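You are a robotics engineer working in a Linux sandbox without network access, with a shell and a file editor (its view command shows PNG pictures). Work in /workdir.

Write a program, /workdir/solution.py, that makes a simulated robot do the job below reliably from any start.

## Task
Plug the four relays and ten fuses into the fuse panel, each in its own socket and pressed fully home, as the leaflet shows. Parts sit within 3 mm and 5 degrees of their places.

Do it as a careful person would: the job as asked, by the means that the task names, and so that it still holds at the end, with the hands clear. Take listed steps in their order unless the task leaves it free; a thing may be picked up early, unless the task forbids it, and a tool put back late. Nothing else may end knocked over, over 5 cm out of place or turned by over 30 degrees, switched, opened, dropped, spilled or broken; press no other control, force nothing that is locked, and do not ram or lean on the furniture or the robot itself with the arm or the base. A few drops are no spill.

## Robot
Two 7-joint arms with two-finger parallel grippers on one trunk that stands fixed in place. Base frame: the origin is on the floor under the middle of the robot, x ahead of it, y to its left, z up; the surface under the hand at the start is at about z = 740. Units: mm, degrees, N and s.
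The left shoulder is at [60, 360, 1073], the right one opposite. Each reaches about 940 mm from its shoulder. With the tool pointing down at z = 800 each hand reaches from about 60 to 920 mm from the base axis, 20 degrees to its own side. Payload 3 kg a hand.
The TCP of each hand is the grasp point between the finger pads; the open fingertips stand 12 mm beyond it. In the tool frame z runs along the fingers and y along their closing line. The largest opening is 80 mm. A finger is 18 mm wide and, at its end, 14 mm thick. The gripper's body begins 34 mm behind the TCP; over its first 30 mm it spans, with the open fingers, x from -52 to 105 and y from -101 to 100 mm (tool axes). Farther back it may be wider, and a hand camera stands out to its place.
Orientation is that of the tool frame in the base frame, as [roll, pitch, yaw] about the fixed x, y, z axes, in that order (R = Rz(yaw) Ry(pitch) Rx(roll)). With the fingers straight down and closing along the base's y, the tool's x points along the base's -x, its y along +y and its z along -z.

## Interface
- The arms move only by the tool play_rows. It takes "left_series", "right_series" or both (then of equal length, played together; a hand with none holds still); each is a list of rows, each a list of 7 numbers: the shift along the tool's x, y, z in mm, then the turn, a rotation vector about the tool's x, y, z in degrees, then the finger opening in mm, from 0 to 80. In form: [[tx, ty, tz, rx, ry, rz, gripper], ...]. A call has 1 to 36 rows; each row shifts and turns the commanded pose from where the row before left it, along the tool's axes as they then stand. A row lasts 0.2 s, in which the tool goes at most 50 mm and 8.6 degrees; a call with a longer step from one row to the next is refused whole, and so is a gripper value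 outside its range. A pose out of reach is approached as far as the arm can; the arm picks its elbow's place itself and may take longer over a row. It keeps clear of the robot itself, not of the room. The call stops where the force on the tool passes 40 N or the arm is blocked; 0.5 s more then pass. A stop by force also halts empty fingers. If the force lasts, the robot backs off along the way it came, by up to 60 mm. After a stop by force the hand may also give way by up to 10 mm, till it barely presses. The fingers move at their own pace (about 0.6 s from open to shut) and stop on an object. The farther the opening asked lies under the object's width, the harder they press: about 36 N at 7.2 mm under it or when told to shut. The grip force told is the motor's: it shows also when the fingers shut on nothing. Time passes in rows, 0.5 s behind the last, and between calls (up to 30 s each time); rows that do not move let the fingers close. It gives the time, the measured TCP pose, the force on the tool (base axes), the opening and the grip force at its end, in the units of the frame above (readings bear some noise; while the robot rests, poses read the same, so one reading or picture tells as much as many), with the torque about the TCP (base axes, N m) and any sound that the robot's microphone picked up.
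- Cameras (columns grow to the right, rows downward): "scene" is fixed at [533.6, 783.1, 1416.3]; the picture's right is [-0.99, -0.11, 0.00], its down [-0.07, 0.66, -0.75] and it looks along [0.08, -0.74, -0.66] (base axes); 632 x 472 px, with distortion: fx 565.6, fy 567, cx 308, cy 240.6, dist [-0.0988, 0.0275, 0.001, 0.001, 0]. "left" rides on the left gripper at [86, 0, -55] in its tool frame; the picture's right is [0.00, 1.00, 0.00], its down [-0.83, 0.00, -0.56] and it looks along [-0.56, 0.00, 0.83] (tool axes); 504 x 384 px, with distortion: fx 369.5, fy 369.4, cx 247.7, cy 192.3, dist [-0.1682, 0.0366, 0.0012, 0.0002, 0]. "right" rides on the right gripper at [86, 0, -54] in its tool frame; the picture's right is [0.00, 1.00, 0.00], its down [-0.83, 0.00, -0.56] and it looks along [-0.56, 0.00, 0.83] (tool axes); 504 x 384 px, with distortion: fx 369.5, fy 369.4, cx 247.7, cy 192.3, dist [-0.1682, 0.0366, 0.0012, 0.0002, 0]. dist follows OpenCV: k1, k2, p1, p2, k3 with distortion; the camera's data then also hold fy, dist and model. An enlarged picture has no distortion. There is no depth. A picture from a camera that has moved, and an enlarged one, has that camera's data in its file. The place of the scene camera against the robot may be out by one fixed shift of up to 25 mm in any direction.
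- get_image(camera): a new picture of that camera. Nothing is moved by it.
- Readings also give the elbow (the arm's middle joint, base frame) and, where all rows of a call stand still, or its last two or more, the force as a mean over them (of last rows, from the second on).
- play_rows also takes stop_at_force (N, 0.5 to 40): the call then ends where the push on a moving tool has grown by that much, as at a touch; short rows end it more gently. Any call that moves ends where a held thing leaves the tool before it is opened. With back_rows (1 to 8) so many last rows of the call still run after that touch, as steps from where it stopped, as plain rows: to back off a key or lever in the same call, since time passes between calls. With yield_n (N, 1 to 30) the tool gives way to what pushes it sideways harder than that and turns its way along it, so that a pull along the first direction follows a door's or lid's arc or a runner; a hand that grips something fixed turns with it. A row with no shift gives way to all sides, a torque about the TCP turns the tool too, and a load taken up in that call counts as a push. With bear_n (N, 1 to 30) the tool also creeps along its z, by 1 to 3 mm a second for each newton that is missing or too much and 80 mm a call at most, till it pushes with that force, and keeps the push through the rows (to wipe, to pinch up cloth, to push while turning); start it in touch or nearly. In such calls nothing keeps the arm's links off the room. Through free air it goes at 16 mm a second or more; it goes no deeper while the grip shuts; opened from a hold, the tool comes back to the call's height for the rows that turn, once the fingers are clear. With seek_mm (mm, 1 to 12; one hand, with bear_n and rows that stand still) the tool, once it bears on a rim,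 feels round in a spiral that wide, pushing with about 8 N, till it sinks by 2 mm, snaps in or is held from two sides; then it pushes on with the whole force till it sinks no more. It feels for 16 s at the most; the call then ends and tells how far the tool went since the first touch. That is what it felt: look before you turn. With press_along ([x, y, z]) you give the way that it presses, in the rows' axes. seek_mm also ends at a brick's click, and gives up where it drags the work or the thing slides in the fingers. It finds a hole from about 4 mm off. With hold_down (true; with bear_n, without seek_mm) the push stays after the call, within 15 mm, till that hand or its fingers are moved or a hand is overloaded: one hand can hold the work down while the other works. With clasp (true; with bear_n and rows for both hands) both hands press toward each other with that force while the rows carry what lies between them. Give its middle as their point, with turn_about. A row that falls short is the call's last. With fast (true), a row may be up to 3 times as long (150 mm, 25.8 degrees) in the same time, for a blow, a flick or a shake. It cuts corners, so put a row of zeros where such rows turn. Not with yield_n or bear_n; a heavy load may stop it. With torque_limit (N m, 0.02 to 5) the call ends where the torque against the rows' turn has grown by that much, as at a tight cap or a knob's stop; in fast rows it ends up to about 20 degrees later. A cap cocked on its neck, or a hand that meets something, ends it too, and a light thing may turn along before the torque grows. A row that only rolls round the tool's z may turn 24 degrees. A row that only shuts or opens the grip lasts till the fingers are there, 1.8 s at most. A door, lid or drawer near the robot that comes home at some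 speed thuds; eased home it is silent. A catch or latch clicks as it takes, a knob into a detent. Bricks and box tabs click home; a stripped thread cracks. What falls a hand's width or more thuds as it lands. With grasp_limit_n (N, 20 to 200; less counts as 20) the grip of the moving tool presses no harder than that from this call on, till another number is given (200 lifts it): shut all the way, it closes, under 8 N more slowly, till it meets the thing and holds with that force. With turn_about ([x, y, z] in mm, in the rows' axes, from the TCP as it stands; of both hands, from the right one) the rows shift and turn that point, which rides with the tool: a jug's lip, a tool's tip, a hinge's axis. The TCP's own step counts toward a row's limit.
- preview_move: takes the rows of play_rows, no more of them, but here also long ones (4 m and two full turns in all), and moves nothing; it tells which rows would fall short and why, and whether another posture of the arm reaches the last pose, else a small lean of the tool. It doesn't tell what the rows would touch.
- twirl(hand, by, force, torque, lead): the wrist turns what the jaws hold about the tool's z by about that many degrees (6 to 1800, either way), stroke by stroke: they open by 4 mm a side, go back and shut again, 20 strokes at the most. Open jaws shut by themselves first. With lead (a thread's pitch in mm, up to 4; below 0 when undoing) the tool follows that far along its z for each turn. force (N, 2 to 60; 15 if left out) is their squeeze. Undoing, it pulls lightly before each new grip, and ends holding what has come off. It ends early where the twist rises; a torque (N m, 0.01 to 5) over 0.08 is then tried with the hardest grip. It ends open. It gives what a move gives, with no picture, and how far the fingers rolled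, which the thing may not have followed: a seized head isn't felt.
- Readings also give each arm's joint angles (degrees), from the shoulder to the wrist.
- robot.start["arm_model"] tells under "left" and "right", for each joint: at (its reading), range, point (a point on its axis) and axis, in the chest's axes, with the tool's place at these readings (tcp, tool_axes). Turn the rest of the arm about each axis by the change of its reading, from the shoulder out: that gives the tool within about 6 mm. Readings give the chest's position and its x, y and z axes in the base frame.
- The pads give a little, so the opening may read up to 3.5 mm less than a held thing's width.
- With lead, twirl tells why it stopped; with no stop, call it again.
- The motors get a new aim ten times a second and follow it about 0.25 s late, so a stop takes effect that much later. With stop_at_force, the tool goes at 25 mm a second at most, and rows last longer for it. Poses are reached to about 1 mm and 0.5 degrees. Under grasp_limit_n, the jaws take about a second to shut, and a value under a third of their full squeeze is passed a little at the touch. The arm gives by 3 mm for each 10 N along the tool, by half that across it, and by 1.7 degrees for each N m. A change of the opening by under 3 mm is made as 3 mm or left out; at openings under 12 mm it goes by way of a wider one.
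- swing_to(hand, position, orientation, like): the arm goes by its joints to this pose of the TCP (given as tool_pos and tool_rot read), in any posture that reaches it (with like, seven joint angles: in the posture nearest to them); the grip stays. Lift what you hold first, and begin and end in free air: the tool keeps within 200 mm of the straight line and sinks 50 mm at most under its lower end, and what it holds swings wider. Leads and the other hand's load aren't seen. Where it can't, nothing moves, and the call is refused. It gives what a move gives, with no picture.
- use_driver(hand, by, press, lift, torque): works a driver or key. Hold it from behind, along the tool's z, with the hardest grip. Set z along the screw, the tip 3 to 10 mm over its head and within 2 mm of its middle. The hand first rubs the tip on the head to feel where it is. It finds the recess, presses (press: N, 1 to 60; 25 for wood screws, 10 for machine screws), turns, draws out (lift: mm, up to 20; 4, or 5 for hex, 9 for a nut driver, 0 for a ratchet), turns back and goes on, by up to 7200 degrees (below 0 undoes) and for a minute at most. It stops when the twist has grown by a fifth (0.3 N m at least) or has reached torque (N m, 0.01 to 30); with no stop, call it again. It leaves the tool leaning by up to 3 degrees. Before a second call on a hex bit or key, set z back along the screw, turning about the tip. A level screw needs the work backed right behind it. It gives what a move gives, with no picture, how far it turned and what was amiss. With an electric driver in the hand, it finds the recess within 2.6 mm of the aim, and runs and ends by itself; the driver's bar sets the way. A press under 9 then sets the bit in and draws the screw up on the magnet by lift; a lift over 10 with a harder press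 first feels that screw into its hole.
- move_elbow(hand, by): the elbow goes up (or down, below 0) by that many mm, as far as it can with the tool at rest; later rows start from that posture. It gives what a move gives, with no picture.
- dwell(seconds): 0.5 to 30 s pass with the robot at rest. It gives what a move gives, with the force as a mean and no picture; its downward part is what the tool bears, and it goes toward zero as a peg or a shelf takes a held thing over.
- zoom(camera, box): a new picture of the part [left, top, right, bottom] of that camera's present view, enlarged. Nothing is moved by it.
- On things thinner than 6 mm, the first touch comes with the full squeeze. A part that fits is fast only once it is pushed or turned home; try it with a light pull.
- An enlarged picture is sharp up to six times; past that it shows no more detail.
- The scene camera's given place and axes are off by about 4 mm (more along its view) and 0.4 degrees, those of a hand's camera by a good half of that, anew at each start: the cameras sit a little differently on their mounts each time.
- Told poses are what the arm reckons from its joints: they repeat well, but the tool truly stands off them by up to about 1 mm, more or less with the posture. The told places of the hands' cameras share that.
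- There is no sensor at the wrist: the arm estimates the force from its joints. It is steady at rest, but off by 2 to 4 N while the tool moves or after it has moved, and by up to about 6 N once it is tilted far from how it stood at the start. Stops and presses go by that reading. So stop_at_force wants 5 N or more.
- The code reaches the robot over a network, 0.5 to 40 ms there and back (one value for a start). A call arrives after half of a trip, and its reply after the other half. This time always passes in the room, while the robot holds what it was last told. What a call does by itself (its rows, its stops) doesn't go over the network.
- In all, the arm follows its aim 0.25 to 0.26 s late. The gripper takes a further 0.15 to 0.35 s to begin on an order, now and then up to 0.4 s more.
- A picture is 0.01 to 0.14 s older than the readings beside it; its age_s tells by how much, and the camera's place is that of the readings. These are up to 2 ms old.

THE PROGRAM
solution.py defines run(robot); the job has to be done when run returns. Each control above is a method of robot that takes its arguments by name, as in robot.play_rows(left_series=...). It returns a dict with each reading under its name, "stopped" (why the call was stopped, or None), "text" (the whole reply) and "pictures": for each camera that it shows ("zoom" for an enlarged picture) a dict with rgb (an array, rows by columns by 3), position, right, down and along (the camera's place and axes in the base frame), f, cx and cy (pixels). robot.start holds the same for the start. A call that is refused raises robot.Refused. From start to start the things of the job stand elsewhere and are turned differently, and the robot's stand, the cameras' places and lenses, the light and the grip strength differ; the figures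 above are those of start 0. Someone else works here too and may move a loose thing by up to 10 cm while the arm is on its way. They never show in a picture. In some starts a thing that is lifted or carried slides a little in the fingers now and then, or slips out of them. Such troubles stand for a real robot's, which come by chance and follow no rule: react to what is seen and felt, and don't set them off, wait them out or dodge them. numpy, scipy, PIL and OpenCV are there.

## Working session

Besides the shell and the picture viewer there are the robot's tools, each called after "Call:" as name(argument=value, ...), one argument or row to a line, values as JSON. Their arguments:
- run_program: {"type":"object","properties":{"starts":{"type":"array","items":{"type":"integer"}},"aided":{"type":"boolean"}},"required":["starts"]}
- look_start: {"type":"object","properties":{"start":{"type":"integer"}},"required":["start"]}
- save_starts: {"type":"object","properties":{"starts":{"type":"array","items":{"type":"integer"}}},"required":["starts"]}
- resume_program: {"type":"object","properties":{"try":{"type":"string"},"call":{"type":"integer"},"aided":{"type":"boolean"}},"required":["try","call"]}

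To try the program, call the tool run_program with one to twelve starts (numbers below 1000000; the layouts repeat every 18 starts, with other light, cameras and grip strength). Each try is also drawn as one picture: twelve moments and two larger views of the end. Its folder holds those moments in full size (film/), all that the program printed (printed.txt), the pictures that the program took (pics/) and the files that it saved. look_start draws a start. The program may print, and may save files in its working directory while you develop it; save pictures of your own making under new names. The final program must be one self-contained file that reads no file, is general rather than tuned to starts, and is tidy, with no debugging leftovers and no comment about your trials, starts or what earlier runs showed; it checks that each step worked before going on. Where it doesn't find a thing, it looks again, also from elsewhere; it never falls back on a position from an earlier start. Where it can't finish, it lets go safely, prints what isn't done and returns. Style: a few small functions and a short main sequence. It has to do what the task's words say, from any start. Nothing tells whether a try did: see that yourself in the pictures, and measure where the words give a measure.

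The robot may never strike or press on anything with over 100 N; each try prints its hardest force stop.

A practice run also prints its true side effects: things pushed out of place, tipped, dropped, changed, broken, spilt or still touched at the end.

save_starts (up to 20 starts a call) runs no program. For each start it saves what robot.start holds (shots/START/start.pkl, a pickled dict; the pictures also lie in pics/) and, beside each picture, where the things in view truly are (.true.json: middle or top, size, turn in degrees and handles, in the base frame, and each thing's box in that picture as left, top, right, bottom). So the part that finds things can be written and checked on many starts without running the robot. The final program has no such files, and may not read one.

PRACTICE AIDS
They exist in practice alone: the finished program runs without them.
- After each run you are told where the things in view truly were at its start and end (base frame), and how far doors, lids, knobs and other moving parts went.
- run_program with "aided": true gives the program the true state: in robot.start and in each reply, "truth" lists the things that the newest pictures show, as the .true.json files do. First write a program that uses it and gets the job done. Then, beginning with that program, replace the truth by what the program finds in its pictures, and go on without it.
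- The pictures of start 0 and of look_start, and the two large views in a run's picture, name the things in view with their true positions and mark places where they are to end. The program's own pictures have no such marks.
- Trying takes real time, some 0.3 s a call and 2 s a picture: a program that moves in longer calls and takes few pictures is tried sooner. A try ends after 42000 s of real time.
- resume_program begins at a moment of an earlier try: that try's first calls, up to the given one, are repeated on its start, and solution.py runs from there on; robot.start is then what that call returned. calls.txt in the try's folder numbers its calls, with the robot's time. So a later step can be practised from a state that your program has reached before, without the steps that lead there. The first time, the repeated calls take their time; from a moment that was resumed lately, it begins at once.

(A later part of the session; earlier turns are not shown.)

```bash
cd /workdir; cat src/h_bench.py src/j_job.py src/x_aided.py
```

```text
# ---------------------------------------------------------------- what is known of the table

class Bench:
    """The panel's pose, the boxes that stay, the parts' poses, and the two arms, of which only the first is at work."""

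    def __init__(self, robot):
        self.arms = [Arm(robot, "right"), Arm(robot, "left")]
        self.panel, self.fixed, self.poses = None, [], {}

    def boxes(self, but=None):
        """All that is in the way, except for one part."""
        others = [part for part in PARTS if part is not but and part.name in self.poses]
        return sum((placed(self.poses[part.name], part.shape.boxes) for part in others), self.fixed)

    def use(self, arm):
        if arm is not self.arms[0]:
            self.arms[0].travel(HOME, self.boxes())
            self.arms.reverse()
        return arm

    def arm_for(self, point):
        return self.use(max(self.arms, key=lambda arm: arm.side * point[1] + 60 * (arm is self.arms[0])))

    def ground(self, points):
        """The points, each put on the highest level top that is under it."""
        levels = np.full(points.shape[:-1], self.panel[2, 3] - PANEL_HEIGHT)
        for b in self.fixed:
            top = b.pose[2, 3] + b.half[2]
            if b.half[:2].min() > 30 and top < self.panel[2, 3] + 1:
                over = (np.abs((points - b.pose[:3, 3]) @ b.pose[:3, :2]) < b.half[:2]).all(-1)
                levels = np.maximum(levels, top * over)
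        return np.concatenate([points[..., :2], levels[..., None]], -1)


def settled(shape, pose, boxes):
    """A pose that is nearly level, set exactly level on what is under it."""
    axis = np.abs(pose[2, :3]).argmax()
    if abs(pose[2, axis]) < 0.997:
        return pose
    middle = apply(pose, shape.middle)
    pose = shift(*middle) @ turn(*np.degrees(np.cross(pose[:3, axis] * np.sign(pose[2, axis]), UP))) @ shift(*-middle) @ pose
    tops = np.array([b.pose[2, 3] + b.half[2] for b in near(boxes, middle, shape.radius)] + [0.0]) - lowest(shape, pose)
    drop = tops[np.abs(tops).argmin()]
    return shift(z=drop) @ pose if abs(drop) < 2 else pose


def inspect(bench, part, point):
    """Look at a part from two sides and note its pose."""
    boxes, arm, views = bench.boxes(part), bench.arm_for(point), []
    for yaws in ((-45, -20, -70, -110), (45, 20, 70, 110)):
        arm.view_from_above(point, 190, boxes, yaws)
        views.append(arm.look(point, 90))
    pose, score, share = locate(part, views, bench.ground(point), near(boxes, point, 200))
    bench.poses[part.name] = settled(part.shape, pose, bench.fixed)
    log("inspect", part.name, apply(pose, part.shape.middle), pose[2, :3], score, share)
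    for view in views: note("inspect", part, view, pose=pose, panel=bench.panel)


# ---------------------------------------------------------------- handling the parts

SEARCH = [(0, 0), (0, 0), (0, 0.8), (0, -0.8), (0.9, 0), (-0.9, 0), (0, 1.5), (0, -1.5)]


def check_grip(arm, plan):
    if not -4 < arm.width - plan.width < 2:
        log("  width", arm.width, plan.width)
        raise Trouble("it is not well between the fingers")


def pick(bench, part, plan):
    """Look once more where the part lies, grasp it and lift it."""
    arm, shape, pose = bench.use(plan.arm), part.shape, bench.poses[part.name]
    down, middle = sinking(plan.tool), apply(pose, shape.middle)
    boxes = near(bench.boxes(part), middle, 150)
    arm.approach(moved(plan.tool, -12 * down) @ shift(z=-45), plan.tool, bench.boxes())
    arm.grip(plan.width + 2 * plan.play)
    view = arm.look(middle, 60)
    seen, score = relocate(part, view, pose, boxes, 8, np.arange(-12, 13, 4)[:, None] * UP)
    seen, share = fit_part(shape, [view], seen, boxes, (1, 1, 0.05, 0.01, 0.01, 2), (1, 0.7, 0.5))
    log("pick", part.name, arm.hand, "lean", np.degrees(np.arccos(-plan.tool[2, 2])), "w", plan.width, "moved", apply(seen, shape.middle) - middle, untwist(seen @ inv(pose))[5], score, share)
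    note("pick", part, view, pose=seen, panel=bench.panel)
    if share < 0.6:
        raise Trouble("it is not where it was")
    bench.poses[part.name], tool = seen, seen @ inv(pose) @ plan.tool
    low = tip_level(tool, plan.width) < lowest(shape, seen) + TIP_GAP + 0.6
    if not arm.line(moved(tool, -12 * down), moved(tool, -4 * down), step=5, stop_at_force=9):
        raise Trouble("the fingers met something")
    met = arm.touch(moved(tool, 3 * low * down))
    log(" touch", low, met, arm.pose[:3, 3] - tool[:3, 3])
    arm.grip(0)
    arm.hold = inv(arm.pose) @ seen
    arm.hold[1, 3] = (inv(tool) @ seen)[1, 3]
    log(" shut", arm.width, untwist(arm.hold)[:3])
    check_grip(arm, plan)
    arm.line(moved(arm.aim, -8 * down), moved(arm.aim, -45 * down), step=15)
    check_grip(arm, plan)


def let_go(arm):
    arm.hold = None
    arm.grip(arm.width + 6)
    arm.line(moved(arm.aim, 10 * UP), moved(arm.aim, 45 * UP))


def put(bench, part, plan):
    """Lay the held part down at the plan's goal."""
    arm, tool = plan.arm, plan.goal @ inv(plan.arm.hold)
    arm.approach(moved(tool, 35 * UP), tool, bench.boxes(part))
    check_grip(arm, plan)
    met = arm.touch(moved(tool, 7 * UP), 9, 5) or arm.touch(moved(tool, -3 * UP))
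    log(" put", met, arm.pose[:3, 3] - tool[:3, 3], arm.width)
    bench.poses[part.name] = moved(plan.goal, (arm.pose - tool)[:3, 3] * [1, 1, 0])
    let_go(arm)


def sight(bench, part, arm, goal):
    """From a picture of the held part with its pins on the panel: renew its pose in the hand, and give the socket's pose."""
    shape, held, boxes = part.shape, arm.pose @ arm.hold, near(bench.boxes(part), goal[:3, 3], 150)
    tips = -shape.pin * UP
    view = arm.look(apply(held, tips / 2), 55)
    panel, printed, count = fit_panel(view, bench.panel, boxes + placed(held, shape.boxes), (0.7, 0.7, 0.2, 0.05, 0.05, 0.2), (1.2, 1, 0.8, 0.5))
    socket, closing = panel @ inv(bench.panel) @ goal, arm.pose[:3, 1]
    held = shift(z=-lowest(shape, inv(socket) @ held)) @ held
    tries = []
    for reach, tilts, slack in ((2, [0], 0.3), (6, range(-20, 21, 4), 3)):
        seen, score = relocate(part, view, held, boxes, reach, np.outer(tilts, closing))
        seen = shift(z=-lowest(shape, inv(socket) @ seen)) @ seen
        seen, share = fit_part(shape, [view], seen, boxes, np.r_[1, 1, 0.03, 0.3 + slack * np.abs(closing)], (1, 0.7, 0.5, 0.3), tips)
        log(" sight", untwist(inv(bench.panel) @ panel)[:3], printed, count, "part", untwist(inv(arm.pose @ arm.hold) @ seen), score, share)
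        tries.append((share - slack / 30, seen))
        if share > 0.8:
            break
    share, seen = max(tries, key=lambda found: found[0])
    note("sight", part, view, pose=seen, panel=panel, held=held, arm=arm.pose, panel0=bench.panel, goal=goal)
    if share < 0.4:
        raise Trouble("it has shifted in the fingers")
    arm.hold = inv(arm.pose) @ seen
    return socket


def plug(bench, part, plan):
    """Set the held part's pins down beside their slots, look, feel them into the slots and push the part in."""
    arm, pin, tool = plan.arm, part.shape.pin, plan.goal @ inv(plan.arm.hold)
    beside = moved(tool, pin * UP - 3.5 * unit(tool[:3, 0] * [1, 1, 0]))
    arm.approach(moved(beside, 30 * UP), tool, bench.boxes(part))
    check_grip(arm, plan)
    if not (arm.touch(moved(beside, 7 * UP), 9, 5) or arm.touch(moved(beside, -6 * UP))):
        raise Trouble("its pins do not meet the panel")
    log(" ref", (arm.pose - beside)[:3, 3], arm.force)
    socket = sight(bench, part, arm, plan.goal)
    for offset in SEARCH:
        tool = socket @ shift(*offset) @ inv(arm.hold)
        arm.line(moved(arm.aim, (tool[2, 3] + pin + 3 - arm.aim[2, 3]) * UP), moved(tool, (pin + 3) * UP), step=3)
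        met = arm.touch(tool, 10, 1.2)
        log(" probe", offset, untwist(inv(socket) @ arm.pose @ arm.hold)[:2], "depth", tool[2, 3] + pin - arm.pose[2, 3], met, arm.force)
        if arm.pose[2, 3] < tool[2, 3] + pin - 1:
            break
    else:
        raise Trouble("its pins do not find their slots")
    met = arm.touch(moved(arm.aim, (tool[2, 3] - 12 - arm.aim[2, 3]) * UP), 30, 1.5)
    log(" push", untwist(inv(socket) @ arm.pose @ arm.hold), met, arm.force, arm.heard, arm.width)
    bench.poses[part.name] = socket
    let_go(arm)


def press(bench, part):
    """Press on a plugged part's head with shut fingertips, and feel whether it is home."""
    arm, socket = bench.arms[0], bench.poses[part.name]
    tool = hand_pose(apply(socket, (part.shape.height + 12) * UP), np.degrees(np.arctan2(-arm.aim[0, 1], arm.aim[1, 1])), 0)
    arm.grip(0)
    arm.line(moved(tool, (part.shape.pin + 8) * UP))
    for force in (25, 34):
        arm.touch(moved(tool, -13 * UP), force)
        proud = arm.pose[2, 3] - tool[2, 3]
        log(" press", proud, arm.force, arm.heard)
        if proud < 0.7:
            break
    arm.line(moved(arm.aim, 50 * UP))
    note("done", part, arm.look(socket[:3, 3], 60), pose=socket, panel=bench.panel)
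    if not -2 < proud < 0.9:
        raise Trouble("it is not home")


def drag(bench, part):
    """Draw a part that the fingers can't take toward the open table."""
    arm, tool, way = plan_drag(bench.arms, part.shape, bench.poses[part.name], bench.boxes(part))
    bench.use(arm).approach(moved(tool, 45 * UP), tool, bench.boxes())
    arm.grip(0)
    met = arm.touch(moved(tool, 6 * UP), 9, 5) or arm.touch(moved(tool, -4 * UP))
    log("drag", part.name, arm.hand, untwist(tool), way, met, (arm.pose - tool)[:3, 3])
    arm.line(moved(arm.aim, -2 * UP), moved(arm.aim, way - 2 * UP), step=4, stop_at_force=20)
    log(" dragged", (arm.pose - tool)[:3, 3], arm.force, arm.stopped)
    bench.poses[part.name] = moved(bench.poses[part.name], (arm.pose - tool)[:3, 3] * [1, 1, 0])
    arm.line(moved(arm.aim, 50 * UP))


def set_down(bench, part):
    """Lay the held part on a free spot of the table."""
    arm, boxes = bench.arms[0], bench.boxes(part)
    spots = level_grid(apply(bench.panel, [-190, arm.side * 60, 20 - PANEL_HEIGHT]), 70, 10).reshape(-1, 3)
    spot = spots[gap(spots, [b for b in boxes if b.half.max() < 200]).argmax()]
    tools = np.array([hand_pose(spot + 50 * UP, yaw, lean) for yaw in range(-90, 91, 45) for lean in (0, 25, 50)])
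    arm.go(tools, boxes, 4 * np.abs((tools @ arm.hold)[:, 2, 2]))
    arm.touch(moved(arm.aim, -70 * UP), 7, 3)
    bench.poses[part.name] = arm.pose @ arm.hold
    let_go(arm)


def recover(bench, part):
    """After trouble, rise and empty the hand."""
    arm = bench.arms[0]
    if arm.hold is not None and arm.width < 3:
        arm.hold = None
    arm.line(moved(arm.aim, 40 * UP), step=15)
    if arm.hold is not None:
        set_down(bench, part)


def advance(bench, part, stuck):
    """Take a part one step on its way; True once it is home."""
    plan = None if stuck else plan_way(bench.arms, part, bench.poses[part.name], bench.panel, bench.boxes(part))
    if plan is None:
        drag(bench, part)
        find(bench, part)
        return False
    pick(bench, part, plan)
    if plan.goal[2, 2] < 0.9:
        put(bench, part, plan)
        if part.shape is RELAY:
            inspect(bench, part, apply(bench.poses[part.name], part.shape.middle))
        return False
    plug(bench, part, plan)
    press(bench, part)
    return True


def fit_in(bench, part, refused):
    """Get one part home, starting afresh after each trouble; True where that worked."""
    troubles, lost = 0, part.name not in bench.poses
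    for _ in range(14):
        try:
            if lost:
                recover(bench, part)
                find(bench, part)
            stuck, lost = lost and troubles % 3 == 0 and troubles > 0, False
            if advance(bench, part, stuck):
                return True
        except (Trouble, refused) as trouble:
            print(f"{part.name}: {trouble}")
            troubles, lost = troubles + 1, True
    return False

import pickle, time, traceback
NOTES=[]; TRUTH={}
def log(*a):
    print(*[np.round(x,2) if isinstance(x,(float,np.ndarray,np.floating)) else x for x in a])
def keep(v):
    d=dict(v.__dict__); [d.pop(k) for k in ('tone','chroma','light')]; d['fingers']=[tuple(b) for b in d['fingers']]; return d
def note(what,part,view,**k):
    NOTES.append((what,part.name,keep(view),k))
def find(bench,part):
    p=np.array(TRUTH[part.name]['centre']); a=bench.arm_for(p)
    a.view_from_above(p,300,bench.boxes(part)); a.look()
    inspect(bench,part,np.array(TRUTH[part.name]['centre']))
def setup(robot):
    np.set_printoptions(precision=2,suppress=True,linewidth=200)
    truth=TRUTH; truth.update({t['name']:t for t in robot.start['truth']})
    z=robot.zoom
    def zoom(**k):
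        r=z(**k)
        for t in r.get('truth',[]): truth[t['name']]=t
        return r
    robot.zoom=zoom
    bench=Bench(robot); bench.arms[1].swing(HOME)
    a=bench.arms[0]
    a.go([a.eye_on(np.array([660,20,790.]),350,0,12)],[])
    v=a.look(); panel,sc=find_panel(v,790)
    bench.panel=panel=shift(*panel[:3,3])@turn(z=untwist(panel)[5])
    bench.fixed=boxes=placed(panel,HOUSING+TABLE+CABLE+WALLS)+placed(panel@shift(170,0,-50),[Box(LEAFLET[0].pose,np.array([4.,400,150]))])
    for a in list(bench.arms):
        bench.use(a)
        a.go([hand_pose(apply(panel,[-30,a.side*30,12+14]),0,0)],boxes)
        a.grip(20)
        t=a.touch(shift(z=-28)@a.aim)
        panel[2,3]=a.pose[2,3]-12
        a.opening=80.
        a.line(shift(z=50)@a.pose)
        views=[]
        for yaw,lean in ((0,20),(-70,5),(70,0)):
            p=apply(panel,[0,a.side*30,0])
            a.go([a.eye_on(p,210,yaw*a.side*f,lean-l) for f in (1,.6) for l in (0,15)],boxes,np.arange(4)*.3); views.append(a.look(p,170))
        a.lens,panel=calibrate(views,panel,find_fingers(a.look(a.pose[:3,3],110),a.width),a.lens); log('cal',untwist(a.lens),untwist(panel))
        for x,y in ((-170,130),(-170,370),(100,370)):
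            a.go([a.eye_on(apply(panel,[x,a.side*y,-50]),380,0,l) for l in (20,10,0)],boxes,np.arange(3)*.3); v=a.look()
            if y==130: a.cast=np.median(v.chroma.reshape(-1,2),0)-HUES['wood']
    bench.panel=panel
    b=placed(panel,HOUSING+PLATE+BOLTS+TABLE+WALLS+CABLE)
    t=truth['leaflet'] if 'leaflet' in truth else None
    b+=placed(shift(*t['centre'])@turn(z=t['yaw']+90)@shift(-96.5,0,-133),LEAFLET) if t else boxes[-1:]
    for n in HOLDERS: t=truth[n]; b+=placed(shift(*t['centre'])@turn(z=t['yaw']+90)@shift(z=-9),HOLDERS[n])
    bench.fixed=b
    for part in PARTS:
        if part.name in truth: bench.poses[part.name]=shift(*truth[part.name]['centre'])@turn(x=90)@shift(*-part.shape.middle)
    return bench,truth
def run(robot):
    bench,truth=setup(robot)
    for part in sorted(PARTS,key=lambda p:-truth[p.name]['centre'][1] if p.name in truth else 0):
        if part.name in truth: inspect(bench,part,np.array(truth[part.name]['centre']))
    res=[]
    for part in PARTS:
        try: res.append(fit_in(bench,part,robot.Refused))
        except Exception as e:
            log('CRASH',part.name,repr(e),traceback.format_exc()[-400:]); a=bench.arms[0]; a.hold=None; a.grip(45); a.line(moved(a.pose,60*UP)); res.append(False)
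        pickle.dump(NOTES,open('notes.pkl','wb'))
    bench.arms[0].travel(HOME,bench.boxes())
    print('\n'*40,np.int32(res))
```

```bash
cd /workdir; ls runs; grep -v '^$' runs/018_start11/printed.txt | cut -c1-150 | awk 'NR<=150' 
```

```text
002_start1
003_start0
004_start0
005_start8
006_start8
008_start10
009_start0
009_start3
010_start1
010_start2
010_start4
010_start5
010_start6
010_start7
010_start8
010_start9
011_start10
011_start11
011_start12
011_start13
011_start14
011_start15
011_start16
011_start17
011_start8
011_start9
012_start10
012_start13
012_start16
012_start17
012_start8
013_start12
013_start8
014_start12
014_start15
014_start8
015_start12
015_start15
015_start2
015_start8
016_start15
016_start8
017_start15
018_start11
018_start15
018_start8
019_start11
019_start8
020_start11
020_start8
cal [ 86.08   0.56 -59.27 -26.69 -26.68  87.15] [734.81  49.47 790.58  -0.    -0.    -0.17]
cal [ 85.15   0.11 -52.75 -26.84 -26.72  87.13] [734.45  49.58 790.42  -0.    -0.    -0.28]
inspect grey relay [872.3  419.23 753.31] [-0. -1. -0.] 1.88 0.85
inspect yellow relay [825.36 234.23 754.57] [ 1.   -0.03 -0.  ] 2.01 0.8
inspect black relay [605.94 104.03 754.92] [-0.01 -1.    0.03] 2.25 0.94
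inspect green maxi fuse [826.93  77.23 748.59] [ 0.16  0.98 -0.14] 1.55 0.85
inspect green relay [582.93  11.68 754.66] [-0.   -1.    0.03] 2.1 0.94
inspect green blade fuse [822.21 -29.28 744.63] [ 0.01  0.96 -0.27] 1.03 1.0
inspect red maxi fuse [545.86 -70.14 745.56] [-0.03  1.    0.  ] 1.89 0.99
inspect blue blade fuse [859.75 -92.2  743.47] [ 0.  1. -0.] 1.52 0.91
inspect orange maxi fuse [ 786.4  -115.77  744.96] [-0.01  1.   -0.01] 2.05 1.0
inspect purple blade fuse [ 815.08 -193.34  743.48] [-0.02  1.   -0.  ] 1.78 1.0
inspect blue maxi fuse [ 883.74 -210.49  744.67] [-0.  1. -0.] 1.89 0.99
inspect yellow blade fuse [ 597.63 -244.33  743.44] [-0.  1. -0.] 1.76 0.99
inspect brown blade fuse [ 818.67 -340.18  744.37] [0.02 1.   0.  ] 1.59 0.97
inspect red blade fuse [ 771.83 -370.78  743.69] [-0.  1.  0.] 1.78 1.0
pick black relay right lean 0.0 w 27.9 moved [ 0.65  0.13 -0.05] 0.08 1.61 0.96
 touch False False [-0.57  0.45 -0.17]
 shut 28.1 [ 9.86 -0.    4.42]
 put True [ 0.31  0.79 -0.11] 28.1
inspect black relay [692.39 -34.6  801.1 ] [-0.   -1.   -0.01] 1.22 0.96
pick black relay left lean 80.0 w 27.9 moved [2.33 1.08 0.02] -0.82 0.45 0.68
 touch False False [0.33 0.22 0.29]
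 shut 28.1 [ 1.06  0.   18.17]
black relay: it found no way there; nothing moved
inspect black relay [474.34 179.63 754.4 ] [ 0.   -1.    0.03] 1.93 0.93
pick black relay left lean 0.0 w 27.9 moved [-0.14  0.71 -0.07] -0.01 1.9 0.94
 touch False False [ 0.21 -0.48  0.15]
 shut 28.1 [10.02  0.    4.64]
 put True [ 0.36 -0.29 -0.03] 28.1
inspect black relay [691.88 -35.15 800.97] [-0.   -1.   -0.01] 1.14 0.91
pick black relay left lean 80.0 w 27.9 moved [2.14 0.83 0.01] -0.87 0.45 0.67
 touch False False [ 0.34 -0.5   0.6 ]
 shut 28.1 [ 0.55  0.   18.24]
black relay: it found no way there; nothing moved
inspect black relay [476.38 177.73 754.32] [ 0.   -1.    0.03] 1.87 0.92
pick black relay left lean 0.0 w 27.9 moved [ 0.14  0.37 -0.06] -0.02 1.9 0.93
 touch False False [ 0.08 -0.04  0.04]
 shut 28.1 [9.53 0.   4.54]
 put True [ 0.49 -0.01 -0.12] 28.1
inspect black relay [692.26 -34.69 801.34] [-0. -1. -0.] 1.25 0.96
pick black relay left lean 80.0 w 27.9 moved [2.2  1.15 0.02] -0.82 0.45 0.63
 touch False False [ 0.1  -0.36  0.09]
 shut 28.1 [ 1.16  0.   18.37]
black relay: it found no way there; nothing moved
inspect black relay [475.37 178.94 754.44] [ 0.01 -1.    0.02] 2.18 0.91
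drag black relay right [475.37 178.94 779.12 -46.59 173.87   0.  ] [55.  0.  0.] True [0.73 0.66 1.28]
 dragged [55.13  0.76  1.38] [-1.1 -0.1  1.8] None
inspect black relay [528.44 179.03 754.31] [ 0.   -1.    0.02] 1.93 0.92
pick black relay left lean 0.0 w 27.9 moved [ 0.    0.55 -0.08] 0.01 1.94 0.95
 touch False False [ 0.06  0.18 -0.43]
 shut 28.1 [9.36 0.   4.07]
 put True [ 0.42  0.23 -0.14] 28.1
inspect black relay [692.16 -34.68 801.37] [-0. -1. -0.] 1.24 0.95
pick black relay left lean 80.0 w 27.9 moved [2.   0.13 0.03] 0.25 0.44 0.64
 touch False False [0.1  0.07 0.08]
 shut 28.1 [ 0.73  0.   15.41]
black relay: it found no way there; nothing moved
inspect black relay [477.96 176.88 754.2 ] [ 0.   -1.    0.02] 1.92 0.94
pick black relay left lean 0.0 w 27.9 moved [ 0.22  0.13 -0.06] -0.04 1.96 0.94
 touch False False [-0.5  -0.17 -0.06]
 shut 28.1 [9.35 0.   4.48]
 put True [ 0.33 -0.39 -0.12] 28.1
inspect black relay [691.96 -34.53 801.42] [-0. -1. -0.] 1.31 0.92
pick black relay left lean 80.0 w 27.9 moved [2.42 0.35 0.02] -0.94 0.43 0.7
 touch False False [ 0.08 -0.52  0.19]
 shut 28.1 [ 0.91 -0.   18.44]
black relay: it found no way there; nothing moved
inspect black relay [474.9  179.55 754.3 ] [ 0.01 -1.    0.03] 2.27 0.91
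pick black relay left lean 0.0 w 27.9 moved [-0.01  0.8  -0.06] -0.02 1.97 0.94
 touch False False [ 0.05 -0.36 -0.16]
 shut 28.1 [ 9.8  -0.    4.26]
 put False [ 0.56  0.02 -0.02] 28.1
inspect black relay [692.14 -34.75 801.13] [-0. -1. -0.] 1.19 0.94
pick black relay left lean 80.0 w 27.9 moved [2.62 0.07 0.02] 0.17 0.43 0.57
black relay: it is not where it was
inspect black relay [691.75 -34.72 801.44] [ 0. -1. -0.] 1.21 0.93
drag black relay right [ 691.75  -34.72  826.17 -109.58  142.8     0.  ] [55.  0.  0.] True [0.75 0.62 4.33]
 dragged [54.85  0.42  1.73] [-1.2  1.2 -2.7] None
inspect black relay [688.76 -33.54 801.03] [-0.   -1.   -0.01] 1.0 0.86
pick green relay right lean 0.0 w 27.9 moved [ 0.74 -0.1  -0.04] -0.04 2.0 0.97
 touch False False [0.71 0.04 0.42]
 shut 28.1 [ 8.95 -0.    4.92]
 put True [ 0.64 -0.09  0.01] 28.1
inspect green relay [692.79  21.95 804.73] [ 0.01 -1.    0.03] 1.99 0.89
pick green relay right lean 70.0 w 27.9 moved [-0.22  0.14  0.07] 0.31 1.99 1.0
 touch False False [0.45 0.07 0.14]
 shut 28.1 [ 1.64 -0.   16.76]
 ref [ 0.72  0.05 -0.04] [ 1.2  0.3 -1.4]
 sight [0.47 0.1  0.18] 0.97 31 part [ 0.04 -1.    0.22 -0.28  0.11 -0.1 ] 0.79 1.0
 probe (0, 0) [ 0.54 -0.05] depth 0.79 True [ 1.3 -1.1 -2.1]
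 probe (0, 0) [ 0.84 -0.15] depth 0.79 True [ 1.3 -0.3 -1. ]
 probe (0, 0.8) [0.93 1.15] depth -0.01 True [ 1.2 -0.2 -0.5]
 probe (0, -0.8) [ 0.14 -0.52] depth 4.99 True [ 1.4  0.3 -0.5]
 push [ 0.2  -0.59 -0.07  0.34  0.19 -0.04] False [-11.1  -5.3  18.9] snap 28.1
 press 1.5 [ 0.6  1.3 -1.2] None
 press 0.9 [ 1.2  0.6 -1.1] None
green relay: it is not home
inspect green relay [768.65  76.28 806.78] [ 0. -0. -1.] 1.54 0.49
drag green relay left [768.65  76.28 842.23 -23.49 178.46   0.  ] [-14.24  53.13   0.  ] False [ 0.45  0.02 -4.43]
 dragged [-14.35  53.32  -6.13] [-2.9  1.1 -1. ] None
inspect green relay [769.66  76.01 809.55] [-0. -1. -0.] 1.63 0.62
pick green relay left lean 0.0 w 27.9 moved [-6.4   0.37 -0.  ] 1.16 0.87 0.37
green relay: it is not where it was
inspect green relay [768.81  75.98 806.4 ] [ 0. -0. -1.] 1.55 0.49
drag green relay left [768.81  75.98 841.85 -23.49 178.46   0.  ] [-14.24  53.13   0.  ] False [-0.01  0.12 -4.35]
 dragged [-14.31  53.42  -6.35] [-0.3 -0.2 -0.6] None
inspect green relay [769.97  75.77 809.47] [ 0. -1. -0.] 1.62 0.55
pick green relay left lean 0.0 w 27.9 moved [-6.86  0.48 -0.  ] 1.29 0.87 0.29
green relay: it is not where it was
inspect green relay [768.64  76.19 806.31] [ 0. -0. -1.] 1.53 0.49
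drag green relay left [768.64  76.19 841.76 -23.49 178.46   0.  ] [-14.24  53.13   0.  ] False [ 0.36  0.21 -4.46]
 dragged [-13.84  52.81  -5.86] [-0.2  0.8 -1.2] None
inspect green relay [769.57  75.89 809.69] [-0. -1. -0.] 1.59 0.62
pick green relay left lean 0.0 w 27.9 moved [-6.58  0.62 -0.  ] 1.21 0.86 0.34
green relay: it is not where it was
inspect green relay [770.16  75.78 809.66] [ 0. -1.  0.] 1.56 0.57
pick green relay left lean 0.0 w 27.9 moved [-6.89  0.65 -0.  ] 1.11 0.89 0.38
green relay: it is not where it was
inspect green relay [769.34  75.98 806.24] [ 0. -0. -1.] 1.62 0.54
drag green relay left [769.34  75.98 841.69 -23.49 178.46   0.  ] [-14.24  53.13   0.  ] False [-0.04 -0.48 -4.29]
 dragged [-13.74  53.32  -5.89] [-1.   0.1  0.7] None
inspect green relay [770.12  75.87 809.31] [ 0. -1.  0.] 1.57 0.56
pick green relay left lean 0.0 w 27.9 moved [-7.01 -0.72 -0.01] -2.62 0.94 0.29
green relay: it is not where it was
inspect green relay [769.97  75.68 807.04] [ 0.06 -0.03  1.  ] 1.61 0.85
drag green relay left [769.97  75.68 830.34 -46.59 173.87   0.  ] [-27.5   47.63   0.  ] False [-0.47  0.02 -3.04]
 dragged [-27.47  48.22  -5.54] [-1.4  1.  -2.3] None
inspect green relay [769.59  76.28 812.  ] [ 0. -1. -0.] 1.49 0.53
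pick green relay left lean 0.0 w 27.9 moved [-8.81 -1.09 -0.02] -2.0 0.64 0.33
green relay: it is not where it was
inspect green relay [768.88  75.48 808.13] [0. 0. 1.] 1.46 0.89
pick green relay left lean 0.0 w 27.9 moved [-5.11  1.34 -0.04] 0.1 1.62 0.68
 touch False False [0.33 0.17 0.51]
 shut 27.4 [-1.4  -0.   17.96]
 ref [ 0.36 -0.32  5.12] [-0.9  1.2 -0.1]
 sight [ 0.71  0.47 -0.17] 1.0 43 part [-0.77  0.77 -5.27  0.33  0.    0.47] 0.0 0.48
 sight [ 0.71  0.47 -0.17] 1.0 43 part [-5.05  0.13 -5.26  0.4   0.66  0.24] 0.62 0.73
 probe (0, 0) [0.43 0.19] depth -0.16 True [-2.   2.7 -0.9]
 probe (0, 0) [ 0.33 -0.21] depth -0.06 True [-2.4  2.1 -0.8]
 probe (0, 0.8) [0.33 0.79] depth 0.04 True [-0.9  2.   0.8]
 probe (0, -0.8) [ 0.34 -1.01] depth 0.04 True [-2.2  2.5 -0.1]
 probe (0.9, 0) [1.23 0.19] depth 0.14 True [-1.5  1.8 -0.7]
 probe (-0.9, 0) [-0.57  0.18] depth 0.14 True [-2.2  2.1 -0.6]
 probe (0, 1.5) [0.22 1.49] depth 0.34 True [-3.1  2.3 -0.6]
 probe (0, -1.5) [ 0.74 -1.81] depth 0.24 True [-2.5  1.4 -0.8]
green relay: its pins do not find their slots
pick grey relay left lean 10.0 w 27.9 moved [-1.34 -0.03  0.06] -1.5 1.7 0.88
 touch False False [ 0.05  0.03 -0.14]
 shut 28.1 [12.54  0.    2.21]
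```

```bash
cd /workdir; cat src/x_comp.py; cat tmp/notes.py; cat tmp/data.py; cat dev.py | head -80
```

```text
import pickle
def run(robot):
    np.set_printoptions(precision=2,suppress=True,linewidth=200)
    bench=Bench(robot); bench.arms[1].swing(HOME)
    a=bench.arms[0]; out=[]
    a.go([a.eye_on(np.array([660,20,790.]),350,0,12)],[])
    v=a.look(); panel,sc=find_panel(v,790)
    bench.panel=panel=shift(*panel[:3,3])@turn(z=untwist(panel)[5])
    bench.fixed=boxes=placed(panel,HOUSING+TABLE+CABLE+WALLS)+placed(panel@shift(170,0,-50),[Box(LEAFLET[0].pose,np.array([4.,400,150]))])
    for a in list(bench.arms):
        bench.use(a)
        for y,yaw in ((-60,90),(60,-90),(0,0)):
            try: a.go([hand_pose(apply(panel,[0,y,12+20]),yaw,0)],boxes)
            except Trouble: continue
            a.grip(0); a.touch(moved(a.aim,-30*UP)); base=a.aim; p0=a.pose
            r=unit((a.pose[:3,3]-a.chain.points[1])*[1,1,0]); t=np.cross(UP,r)
            for dr,dt in ((-2,0),(-4.5,0),(-7,0),(-4.5,2),(-4.5,-2)):
                g=moved(base,dr*r+dt*t-14*UP)
                a.line(g,g,g,g,step=2)
                out.append((a.hand,a.joints,a.aim,a.pose,a.force,p0,a.stopped,a.chain.forward(a.joints[None])))
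                a.line(moved(base,2*UP),step=3); a.line(base)
            a.line(moved(a.aim,50*UP))
    pickle.dump(out,open('comp.pkl','wb'))
import sys; sys.path.insert(0,'/workdir/tmp')
from data import *
def notes(run): return [(w,BYNAME[n],toview(v),k) for w,n,v,k in pickle.load(open(glob.glob(f'/workdir/runs/{run}/notes.pkl')[0],'rb'))]
def draw(i,w,part,v,k,dots=True):
    im=v.rgb.copy()
    if dots:
        if 'pose' in k: im=overlay(v,part.shape,k['pose'],im=im)
        if 'panel' in k:
            for x,y in v.project(apply(k['panel'],PRINT)):
                if abs(x)<2000 and abs(y)<2000: cv2.circle(im,(int(x*16),int(y*16)),20,(255,0,0),-1,cv2.LINE_AA,4)
    return label(im,f'{i} {w} {part.name}')
if __name__=='__main__':
    N=notes(sys.argv[1]); sel=[int(a) for a in sys.argv[2:]] or range(len(N))
    ims=[draw(i,*N[i]) for i in sel]
    if len(ims)>20: grid(ims,7,size=(280,213))
    elif len(ims)>6: grid(ims,4,size=(440,335))
    else: grid(ims,3)
import sys; sys.path.insert(0,'/workdir')
from dev import *
import os,re
def datasets():
    out={}
    for f in sorted(glob.glob('/workdir/runs/0*/data.pkl')):
        n,s=re.findall(r'(\d+)_start(\d+)',f)[0]
        if int(n)>=9: out[int(s)]=f
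    return dict(sorted(out.items()))
def load(s): return pickle.load(open(datasets()[s],'rb'))
def full(s):
    d=load(s); casts=[np.median(toview(d['survey'][k]).chroma.reshape(-1,2),0)-HUES['wood'] for k in (0,5)]
    d['sv']=[toview(v,casts[k//5]) for k,v in enumerate(d['survey'])]
    d['cl']=[(n,t,[toview(v,casts[0 if apply(inv(d['panel']),t['centre'])[1]>-.01 else 1]) for v in vs]) for n,t,vs in d['close']]
    return d
BYNAME={p.name:p for p in PARTS}
import sys,pickle,glob,importlib,time
import numpy as np, cv2
src=''.join(open(f).read() for f in sorted(glob.glob('/workdir/src/[a-w]_*.py')))
open('/workdir/tmp/core.py','w').write(src); sys.path.insert(0,'/workdir/tmp')
from core import *
np.set_printoptions(precision=2,suppress=True,linewidth=200)
def toview(d,cast=None):
    v=View.__new__(View); v.__dict__.update(d); v.fingers=[Box(*b) for b in d['fingers']]
    v.tone=np.log(cv2.GaussianBlur(v.rgb.astype(np.float32), (0, 0), 0.8) + 25)
    logs = np.log(cv2.GaussianBlur(v.rgb.astype(np.float32), (0, 0), 0.7) + 12)
    v.chroma, v.light = -np.diff(logs, axis=2), logs.mean(2)
    v.cast=cast if cast is not None else d.get('cast',np.zeros(2)); return v
def grid(ims,nc,out='/workdir/tmp/v.png',size=(504,384)):
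    ims=[cv2.resize(i,size,interpolation=cv2.INTER_AREA) for i in ims]
    while len(ims)%nc: ims.append(np.zeros_like(ims[0]))
    cv2.imwrite(out,np.vstack([np.hstack(ims[i:i+nc]) for i in range(0,len(ims),nc)])[:,:,::-1])
def label(im,t,y=16,s=.6):
    im=np.ascontiguousarray(im).copy(); cv2.putText(im,t,(3,y),0,s,(0,0,0),3); cv2.putText(im,t,(3,y),0,s,(255,255,0),1); return im
def overlay(v,shape,pose,blockers=[],im=None,col=(0,255,255)):
    im=v.rgb.copy() if im is None else im
    p,n,c,m=outline(shape,pose,v,blockers)[:4]
    for (x,y),cc in zip(v.project(p),c): cv2.circle(im,(int(x*16),int(y*16)),24 if cc else 12,col if cc else (255,0,255),-1,cv2.LINE_AA,4)
    return im
```

```bash
cd /workdir; ls runs/018_start11 | head; grep -n -i -B6 -A3 "no way" runs/018_start11/calls.txt | cut -c1-260 | head -60; head -5 runs/018_start11/calls.txt | cut -c1-300
```

```text
calls.txt
film
film.png
notes.pkl
pics
printed.txt
solution.py
1 2.3 s swing_to
2 4.4 s swing_to
3 4.5 s zoom
4 6.7 s swing_to
5 8.2 s play_rows
```

```bash
cd /workdir; grep -v '^$' runs/018_start11/printed.txt | cut -c1-140 | awk 'NR>150' | grep -v -E '^ (touch|shut|probe|sight|ref|dragged)' | head -150
```

```text
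 put False [0.67 0.03 0.31] 28.1
inspect grey relay [691.49  21.76 804.72] [ 0. -1. -0.] 1.9 0.94
pick grey relay right lean 70.0 w 27.9 moved [0.91 0.23 0.07] 0.44 1.75 0.99
 push [ 0.36 -0.46  0.18 -0.21 -0.04  0.12] False [-11.9  -6.8  17.1] snap 28.1
 press 0.46 [-9.5 -4.4 19.3] None
pick yellow relay left lean 0.0 w 27.9 moved [-0.53 -0.53 -0.02] 0.07 1.84 0.89
 put False [ 0.55 -0.13 -0.27] 28.1
inspect yellow relay [692.87  21.87 805.34] [ 0. -1. -0.] 2.16 0.96
pick yellow relay right lean 80.0 w 27.9 moved [0.35 0.1  0.08] 0.35 1.93 1.0
 push [ 0.12 -0.21  0.11  0.11 -0.15 -0.12] False [-10.7  -6.2  18.2] snap 28.1
 press 0.1 [-2.3 -0.8  2.8] None
pick blue maxi fuse right lean 20.0 w 28.9 moved [-0.04 -0.43 -0.01] -0.11 1.78 0.98
 put True [ 0.5  -0.14 -0.16] 28.1
pick blue maxi fuse right lean 80.0 w 28.9 moved [0.24 0.13 0.03] 0.22 1.78 0.93
 push [-0.5  -0.08  3.73  0.03 -0.15  0.31] False [-12.2  -9.1  21.5] None 28.4
 press 3.57 [ 0.  -0.3  5.9] None
 press 3.57 [-1.2 -0.5  5.9] None
blue maxi fuse: it is not home
inspect blue maxi fuse [710.26 142.18 806.65] [ 0.  0. -1.] 1.32 0.54
pick blue maxi fuse left lean 80.0 w 28.9 moved [0.27 0.74 0.01] -1.44 0.93 0.59
blue maxi fuse: it is not where it was
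inspect blue maxi fuse [710.86 141.91 807.25] [-0.  0.  1.] 1.29 0.81
pick blue maxi fuse left lean 0.0 w 8.7 moved [-1.71 -0.2   0.  ] 0.04 1.29 0.83
 push [-0.4   0.31 -0.39 -0.07  0.33 -0.12] False [-12.6   4.4  19.9] snap 8.3
 press -0.25 [-2.7  2.3  3.9] None
pick orange maxi fuse right lean 10.0 w 33.95 moved [-0.21  0.12  0.02] 0.13 2.02 0.97
 put False [ 0.39  0.78 -1.03] 33.1
pick orange maxi fuse right lean 0.0 w 33.95 moved [ 0.64 -0.15 -0.04] 0.04 1.4 0.95
 put True [ 0.69  0.23 -0.14] 33.1
pick orange maxi fuse right lean 0.0 w 33.95 moved [-0.76 -0.19 -0.04] 0.02 1.25 0.89
 put True [0.48 0.34 0.16] 33.1
pick orange maxi fuse right lean 0.0 w 33.95 moved [ 0.24  0.6  -0.04] -0.07 1.44 0.94
 put True [ 0.28  0.53 -0.04] 33.1
pick orange maxi fuse right lean 0.0 w 33.95 moved [ 0.15  0.04 -0.04] 0.33 1.33 0.94
 put True [ 0.37  0.3  -0.24] 33.1
pick orange maxi fuse right lean 0.0 w 33.95 moved [ 0.17 -0.06 -0.04] -0.34 1.34 0.97
 put False [ 1.   -0.11  0.26] 33.1
pick orange maxi fuse right lean 0.0 w 33.95 moved [-0.06  0.17 -0.02] -0.04 1.31 0.86
 put True [0.18 0.26 0.18] 33.1
pick orange maxi fuse right lean 0.0 w 33.95 moved [ 0.33  0.66 -0.04] 0.19 1.34 0.94
 put True [0.29 0.64 0.16] 33.1
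pick orange maxi fuse right lean 0.0 w 33.95 moved [ 0.29  0.04 -0.04] 0.05 1.41 0.96
 put True [-0.02  0.38 -0.34] 33.1
pick orange maxi fuse right lean 0.0 w 33.95 moved [ 0.33  0.26 -0.04] 0.25 1.3 0.94
 put True [ 0.37 -0.03  0.06] 33.1
pick orange maxi fuse right lean 0.0 w 33.95 moved [ 0.2  -0.34 -0.04] 0.17 1.24 0.92
 put True [ 0.59  0.65 -0.14] 33.1
pick orange maxi fuse right lean 0.0 w 33.95 moved [ 0.02  0.57 -0.02] 0.01 1.51 0.89
 put True [ 0.68  0.12 -0.12] 33.1
pick orange maxi fuse right lean 0.0 w 33.95 moved [ 0.07 -0.12 -0.02] 0.05 1.34 0.91
 put True [ 0.58  0.1  -0.02] 33.1
pick orange maxi fuse right lean 0.0 w 33.95 moved [-0.55  0.58 -0.02] 0.11 1.36 0.92
 put True [ 0.38  0.1  -0.12] 33.1
green maxi fuse: no hand gets at it
inspect green maxi fuse [826.88  77.14 748.43] [ 0.16  0.98 -0.14] 1.53 0.86
green maxi fuse: no hand gets at it
inspect green maxi fuse [827.02  77.08 748.81] [ 0.15  0.98 -0.15] 1.5 0.84
green maxi fuse: no hand gets at it
inspect green maxi fuse [826.78  77.21 748.64] [ 0.16  0.98 -0.15] 1.51 0.84
green maxi fuse: no hand gets at it
inspect green maxi fuse [826.93  77.07 749.03] [ 0.16  0.98 -0.15] 1.5 0.84
green maxi fuse: no hand gets at it
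inspect green maxi fuse [826.79  77.33 748.87] [ 0.16  0.98 -0.15] 1.5 0.86
green maxi fuse: no hand gets at it
inspect green maxi fuse [826.95  77.11 748.55] [ 0.16  0.98 -0.15] 1.5 0.85
green maxi fuse: no hand gets at it
inspect green maxi fuse [827.    77.31 748.56] [ 0.15  0.98 -0.14] 1.51 0.84
green maxi fuse: no hand gets at it
inspect green maxi fuse [826.86  77.17 748.67] [ 0.16  0.98 -0.15] 1.5 0.87
green maxi fuse: no hand gets at it
inspect green maxi fuse [827.03  77.17 748.81] [ 0.15  0.98 -0.14] 1.5 0.85
green maxi fuse: no hand gets at it
inspect green maxi fuse [826.75  77.41 748.39] [ 0.16  0.98 -0.15] 1.53 0.84
green maxi fuse: no hand gets at it
inspect green maxi fuse [826.83  77.07 748.55] [ 0.16  0.98 -0.15] 1.52 0.84
green maxi fuse: no hand gets at it
inspect green maxi fuse [826.67  77.35 748.73] [ 0.16  0.98 -0.15] 1.54 0.84
green maxi fuse: no hand gets at it
inspect green maxi fuse [826.94  77.14 748.77] [ 0.16  0.98 -0.15] 1.51 0.85
green maxi fuse: no hand gets at it
pick red maxi fuse left lean 0.0 w 28.9 moved [ 0.41  0.31 -0.02] -0.24 1.96 0.95
 put True [0.57 0.13 0.13] 28.1
pick red maxi fuse right lean 80.0 w 28.9 moved [-0.12  0.48  0.06] 0.05 1.94 0.96
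 push [-0.41  0.94  0.29 -0.19  0.05  0.19] False [-9.7 -6.6 18.4] snap 28.4
 press 0.36 [-1.2 -1.2  0.6] None
pick yellow blade fuse right lean 0.0 w 18.9 moved [ 0.34 -0.04 -0.01] 0.23 1.21 0.99
 put True [ 0.15 -0.01  0.04] 18.0
pick yellow blade fuse left lean 80.0 w 18.9 moved [-0.33  0.2   0.02] 0.14 1.52 0.87
 push [ 0.74 -3.56  2.72 -0.63 -0.23 -0.17] False [-10.2   1.   24.7] None 18.4
 press 3.01 [-3.1  0.1  2.7] None
 press 1.31 [ -6.1 -14.2  23.7] None
yellow blade fuse: it is not home
inspect yellow blade fuse [711.68  27.03 808.7 ] [-0.   -0.06 -1.  ] 1.44 0.69
drag yellow blade fuse left [711.68  27.03 833.7  -23.49 178.46   0.  ] [-55.   0.   0.] False [ 0.02 -0.43 -4.1 ]
inspect yellow blade fuse [711.06  27.55 808.29] [-0. -0. -1.] 1.38 0.67
drag yellow blade fuse left [711.06  27.55 833.29 -23.49 178.46   0.  ] [-55.   0.   0.] False [ 0.04 -0.35 -4.19]
inspect yellow blade fuse [711.52  27.31 811.69] [ 0.    0.06 -1.  ] 1.39 0.69
drag yellow blade fuse left [711.52  27.31 836.69 -23.49 178.46   0.  ] [-55.   0.   0.] False [ 0.58 -0.21 -3.89]
inspect yellow blade fuse [711.78  27.09 808.81] [ 0.    0.05 -1.  ] 1.37 0.68
drag yellow blade fuse left [711.78  27.09 833.81 -23.49 178.46   0.  ] [-55.   0.   0.] False [ 0.02 -0.29 -3.91]
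inspect yellow blade fuse [711.56  27.55 810.26] [ 0.    0.12 -0.99] 1.38 0.73
drag yellow blade fuse left [711.56  27.55 835.24 -23.49 178.46   0.  ] [-55.   0.   0.] False [ 0.14 -0.35 -3.64]
inspect yellow blade fuse [711.1   27.47 807.59] [ 0.  0. -1.] 1.38 0.67
drag yellow blade fuse left [711.1   27.47 832.59 -23.49 178.46   0.  ] [-55.   0.   0.] False [ 0.3  -0.07 -3.69]
inspect yellow blade fuse [711.02  27.43 808.73] [-0. -0. -1.] 1.39 0.66
drag yellow blade fuse left [711.02  27.43 833.73 -23.49 178.46   0.  ] [-55.   0.   0.] False [ 0.38 -0.13 -4.03]
inspect yellow blade fuse [711.69  27.12 808.31] [ 0.   -0.06 -1.  ] 1.45 0.66
drag yellow blade fuse left [711.69  27.12 833.31 -23.49 178.46   0.  ] [-55.   0.   0.] False [ 0.01  0.18 -4.01]
inspect yellow blade fuse [711.07  27.48 808.53] [ 0.  0. -1.] 1.38 0.66
drag yellow blade fuse left [711.07  27.48 833.53 -23.49 178.46   0.  ] [-55.   0.   0.] False [ 0.43 -0.08 -3.33]
inspect yellow blade fuse [710.95  27.58 806.59] [ 0.  0. -1.] 1.39 0.67
drag yellow blade fuse left [710.95  27.58 831.59 -23.49 178.46   0.  ] [-55.   0.   0.] False [ 0.35  0.22 -3.69]
inspect yellow blade fuse [711.3   27.29 811.84] [-0.    0.12 -0.99] 1.36 0.73
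drag yellow blade fuse left [711.3   27.29 836.8  -23.49 178.46   0.  ] [-55.   0.   0.] False [-0.1  -0.09 -4.1 ]
inspect yellow blade fuse [711.45  27.53 811.3 ] [-0.    0.13 -0.99] 1.37 0.7
drag yellow blade fuse left [711.45  27.53 836.24 -23.49 178.46   0.  ] [-55.   0.   0.] False [ 0.15 -0.23 -4.44]
inspect yellow blade fuse [711.39  27.46 810.13] [ 0.01 -0.06 -1.  ] 1.36 0.69
pick red blade fuse right lean 0.0 w 18.9 moved [-0.23  0.03  0.  ] -0.02 1.62 0.97
 put False [0.33 0.35 0.16] 18.0
pick red blade fuse right lean 0.01 w 18.9 moved [-0.34  0.19  0.02] 0.01 1.69 0.99
 put True [ 0.7   0.29 -0.08] 18.0
pick red blade fuse right lean 0.01 w 18.9 moved [ 0.48 -0.05  0.01] -0.21 1.64 1.0
 put True [ 0.18 -0.19  0.01] 17.6
pick red blade fuse right lean 0.01 w 18.9 moved [ 0.14 -0.03  0.01] -0.3 1.7 0.99
 put True [ 0.32  0.12 -0.09] 18.0
pick red blade fuse right lean 0.01 w 18.9 moved [-0.01 -0.1   0.01] 0.13 1.73 0.98
 put False [0.52 0.35 0.21] 18.0
pick red blade fuse right lean 0.01 w 18.9 moved [ 0.52 -0.06  0.01] -0.3 1.75 1.0
 put False [0.55 0.02 0.21] 18.0
pick red blade fuse right lean 0.01 w 18.9 moved [ 0.08 -0.21  0.01] -0.39 1.72 0.98
 put True [0.53 0.48 0.01] 18.0
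pick red blade fuse right lean 0.01 w 18.9 moved [0.12 0.03 0.01] -0.12 1.71 0.99
 put False [ 0.35  0.31 -0.19] 18.0
pick red blade fuse right lean 0.01 w 18.9 moved [ 0.61 -0.17  0.01] -0.29 1.74 0.97
 put True [ 0.67  0.36 -0.09] 18.0
pick red blade fuse right lean 0.01 w 18.9 moved [-0.3   0.16  0.01] -0.02 1.65 0.96
 put True [ 0.47 -0.17  0.01] 18.0
pick red blade fuse right lean 0.01 w 18.9 moved [0.1  0.29 0.01] -0.34 1.74 1.0
 put True [0.58 0.5  0.01] 18.0
pick red blade fuse right lean 0.01 w 18.9 moved [-0.17  0.07  0.01] 0.19 1.72 1.0
 put False [ 0.22  0.06 -0.29] 18.0
pick red blade fuse right lean 0.01 w 18.9 moved [0.66 0.22 0.01] -0.22 1.73 0.98
 put False [0.88 0.5  0.21] 18.0
pick red blade fuse right lean 0.01 w 18.9 moved [-0.27 -0.24  0.02] -0.31 1.62 0.99
 put True [ 0.21 -0.08 -0.08] 18.0
green blade fuse: no hand gets at it
green blade fuse: out of reach
green blade fuse: out of reach
green blade fuse: out of reach
green blade fuse: out of reach
```

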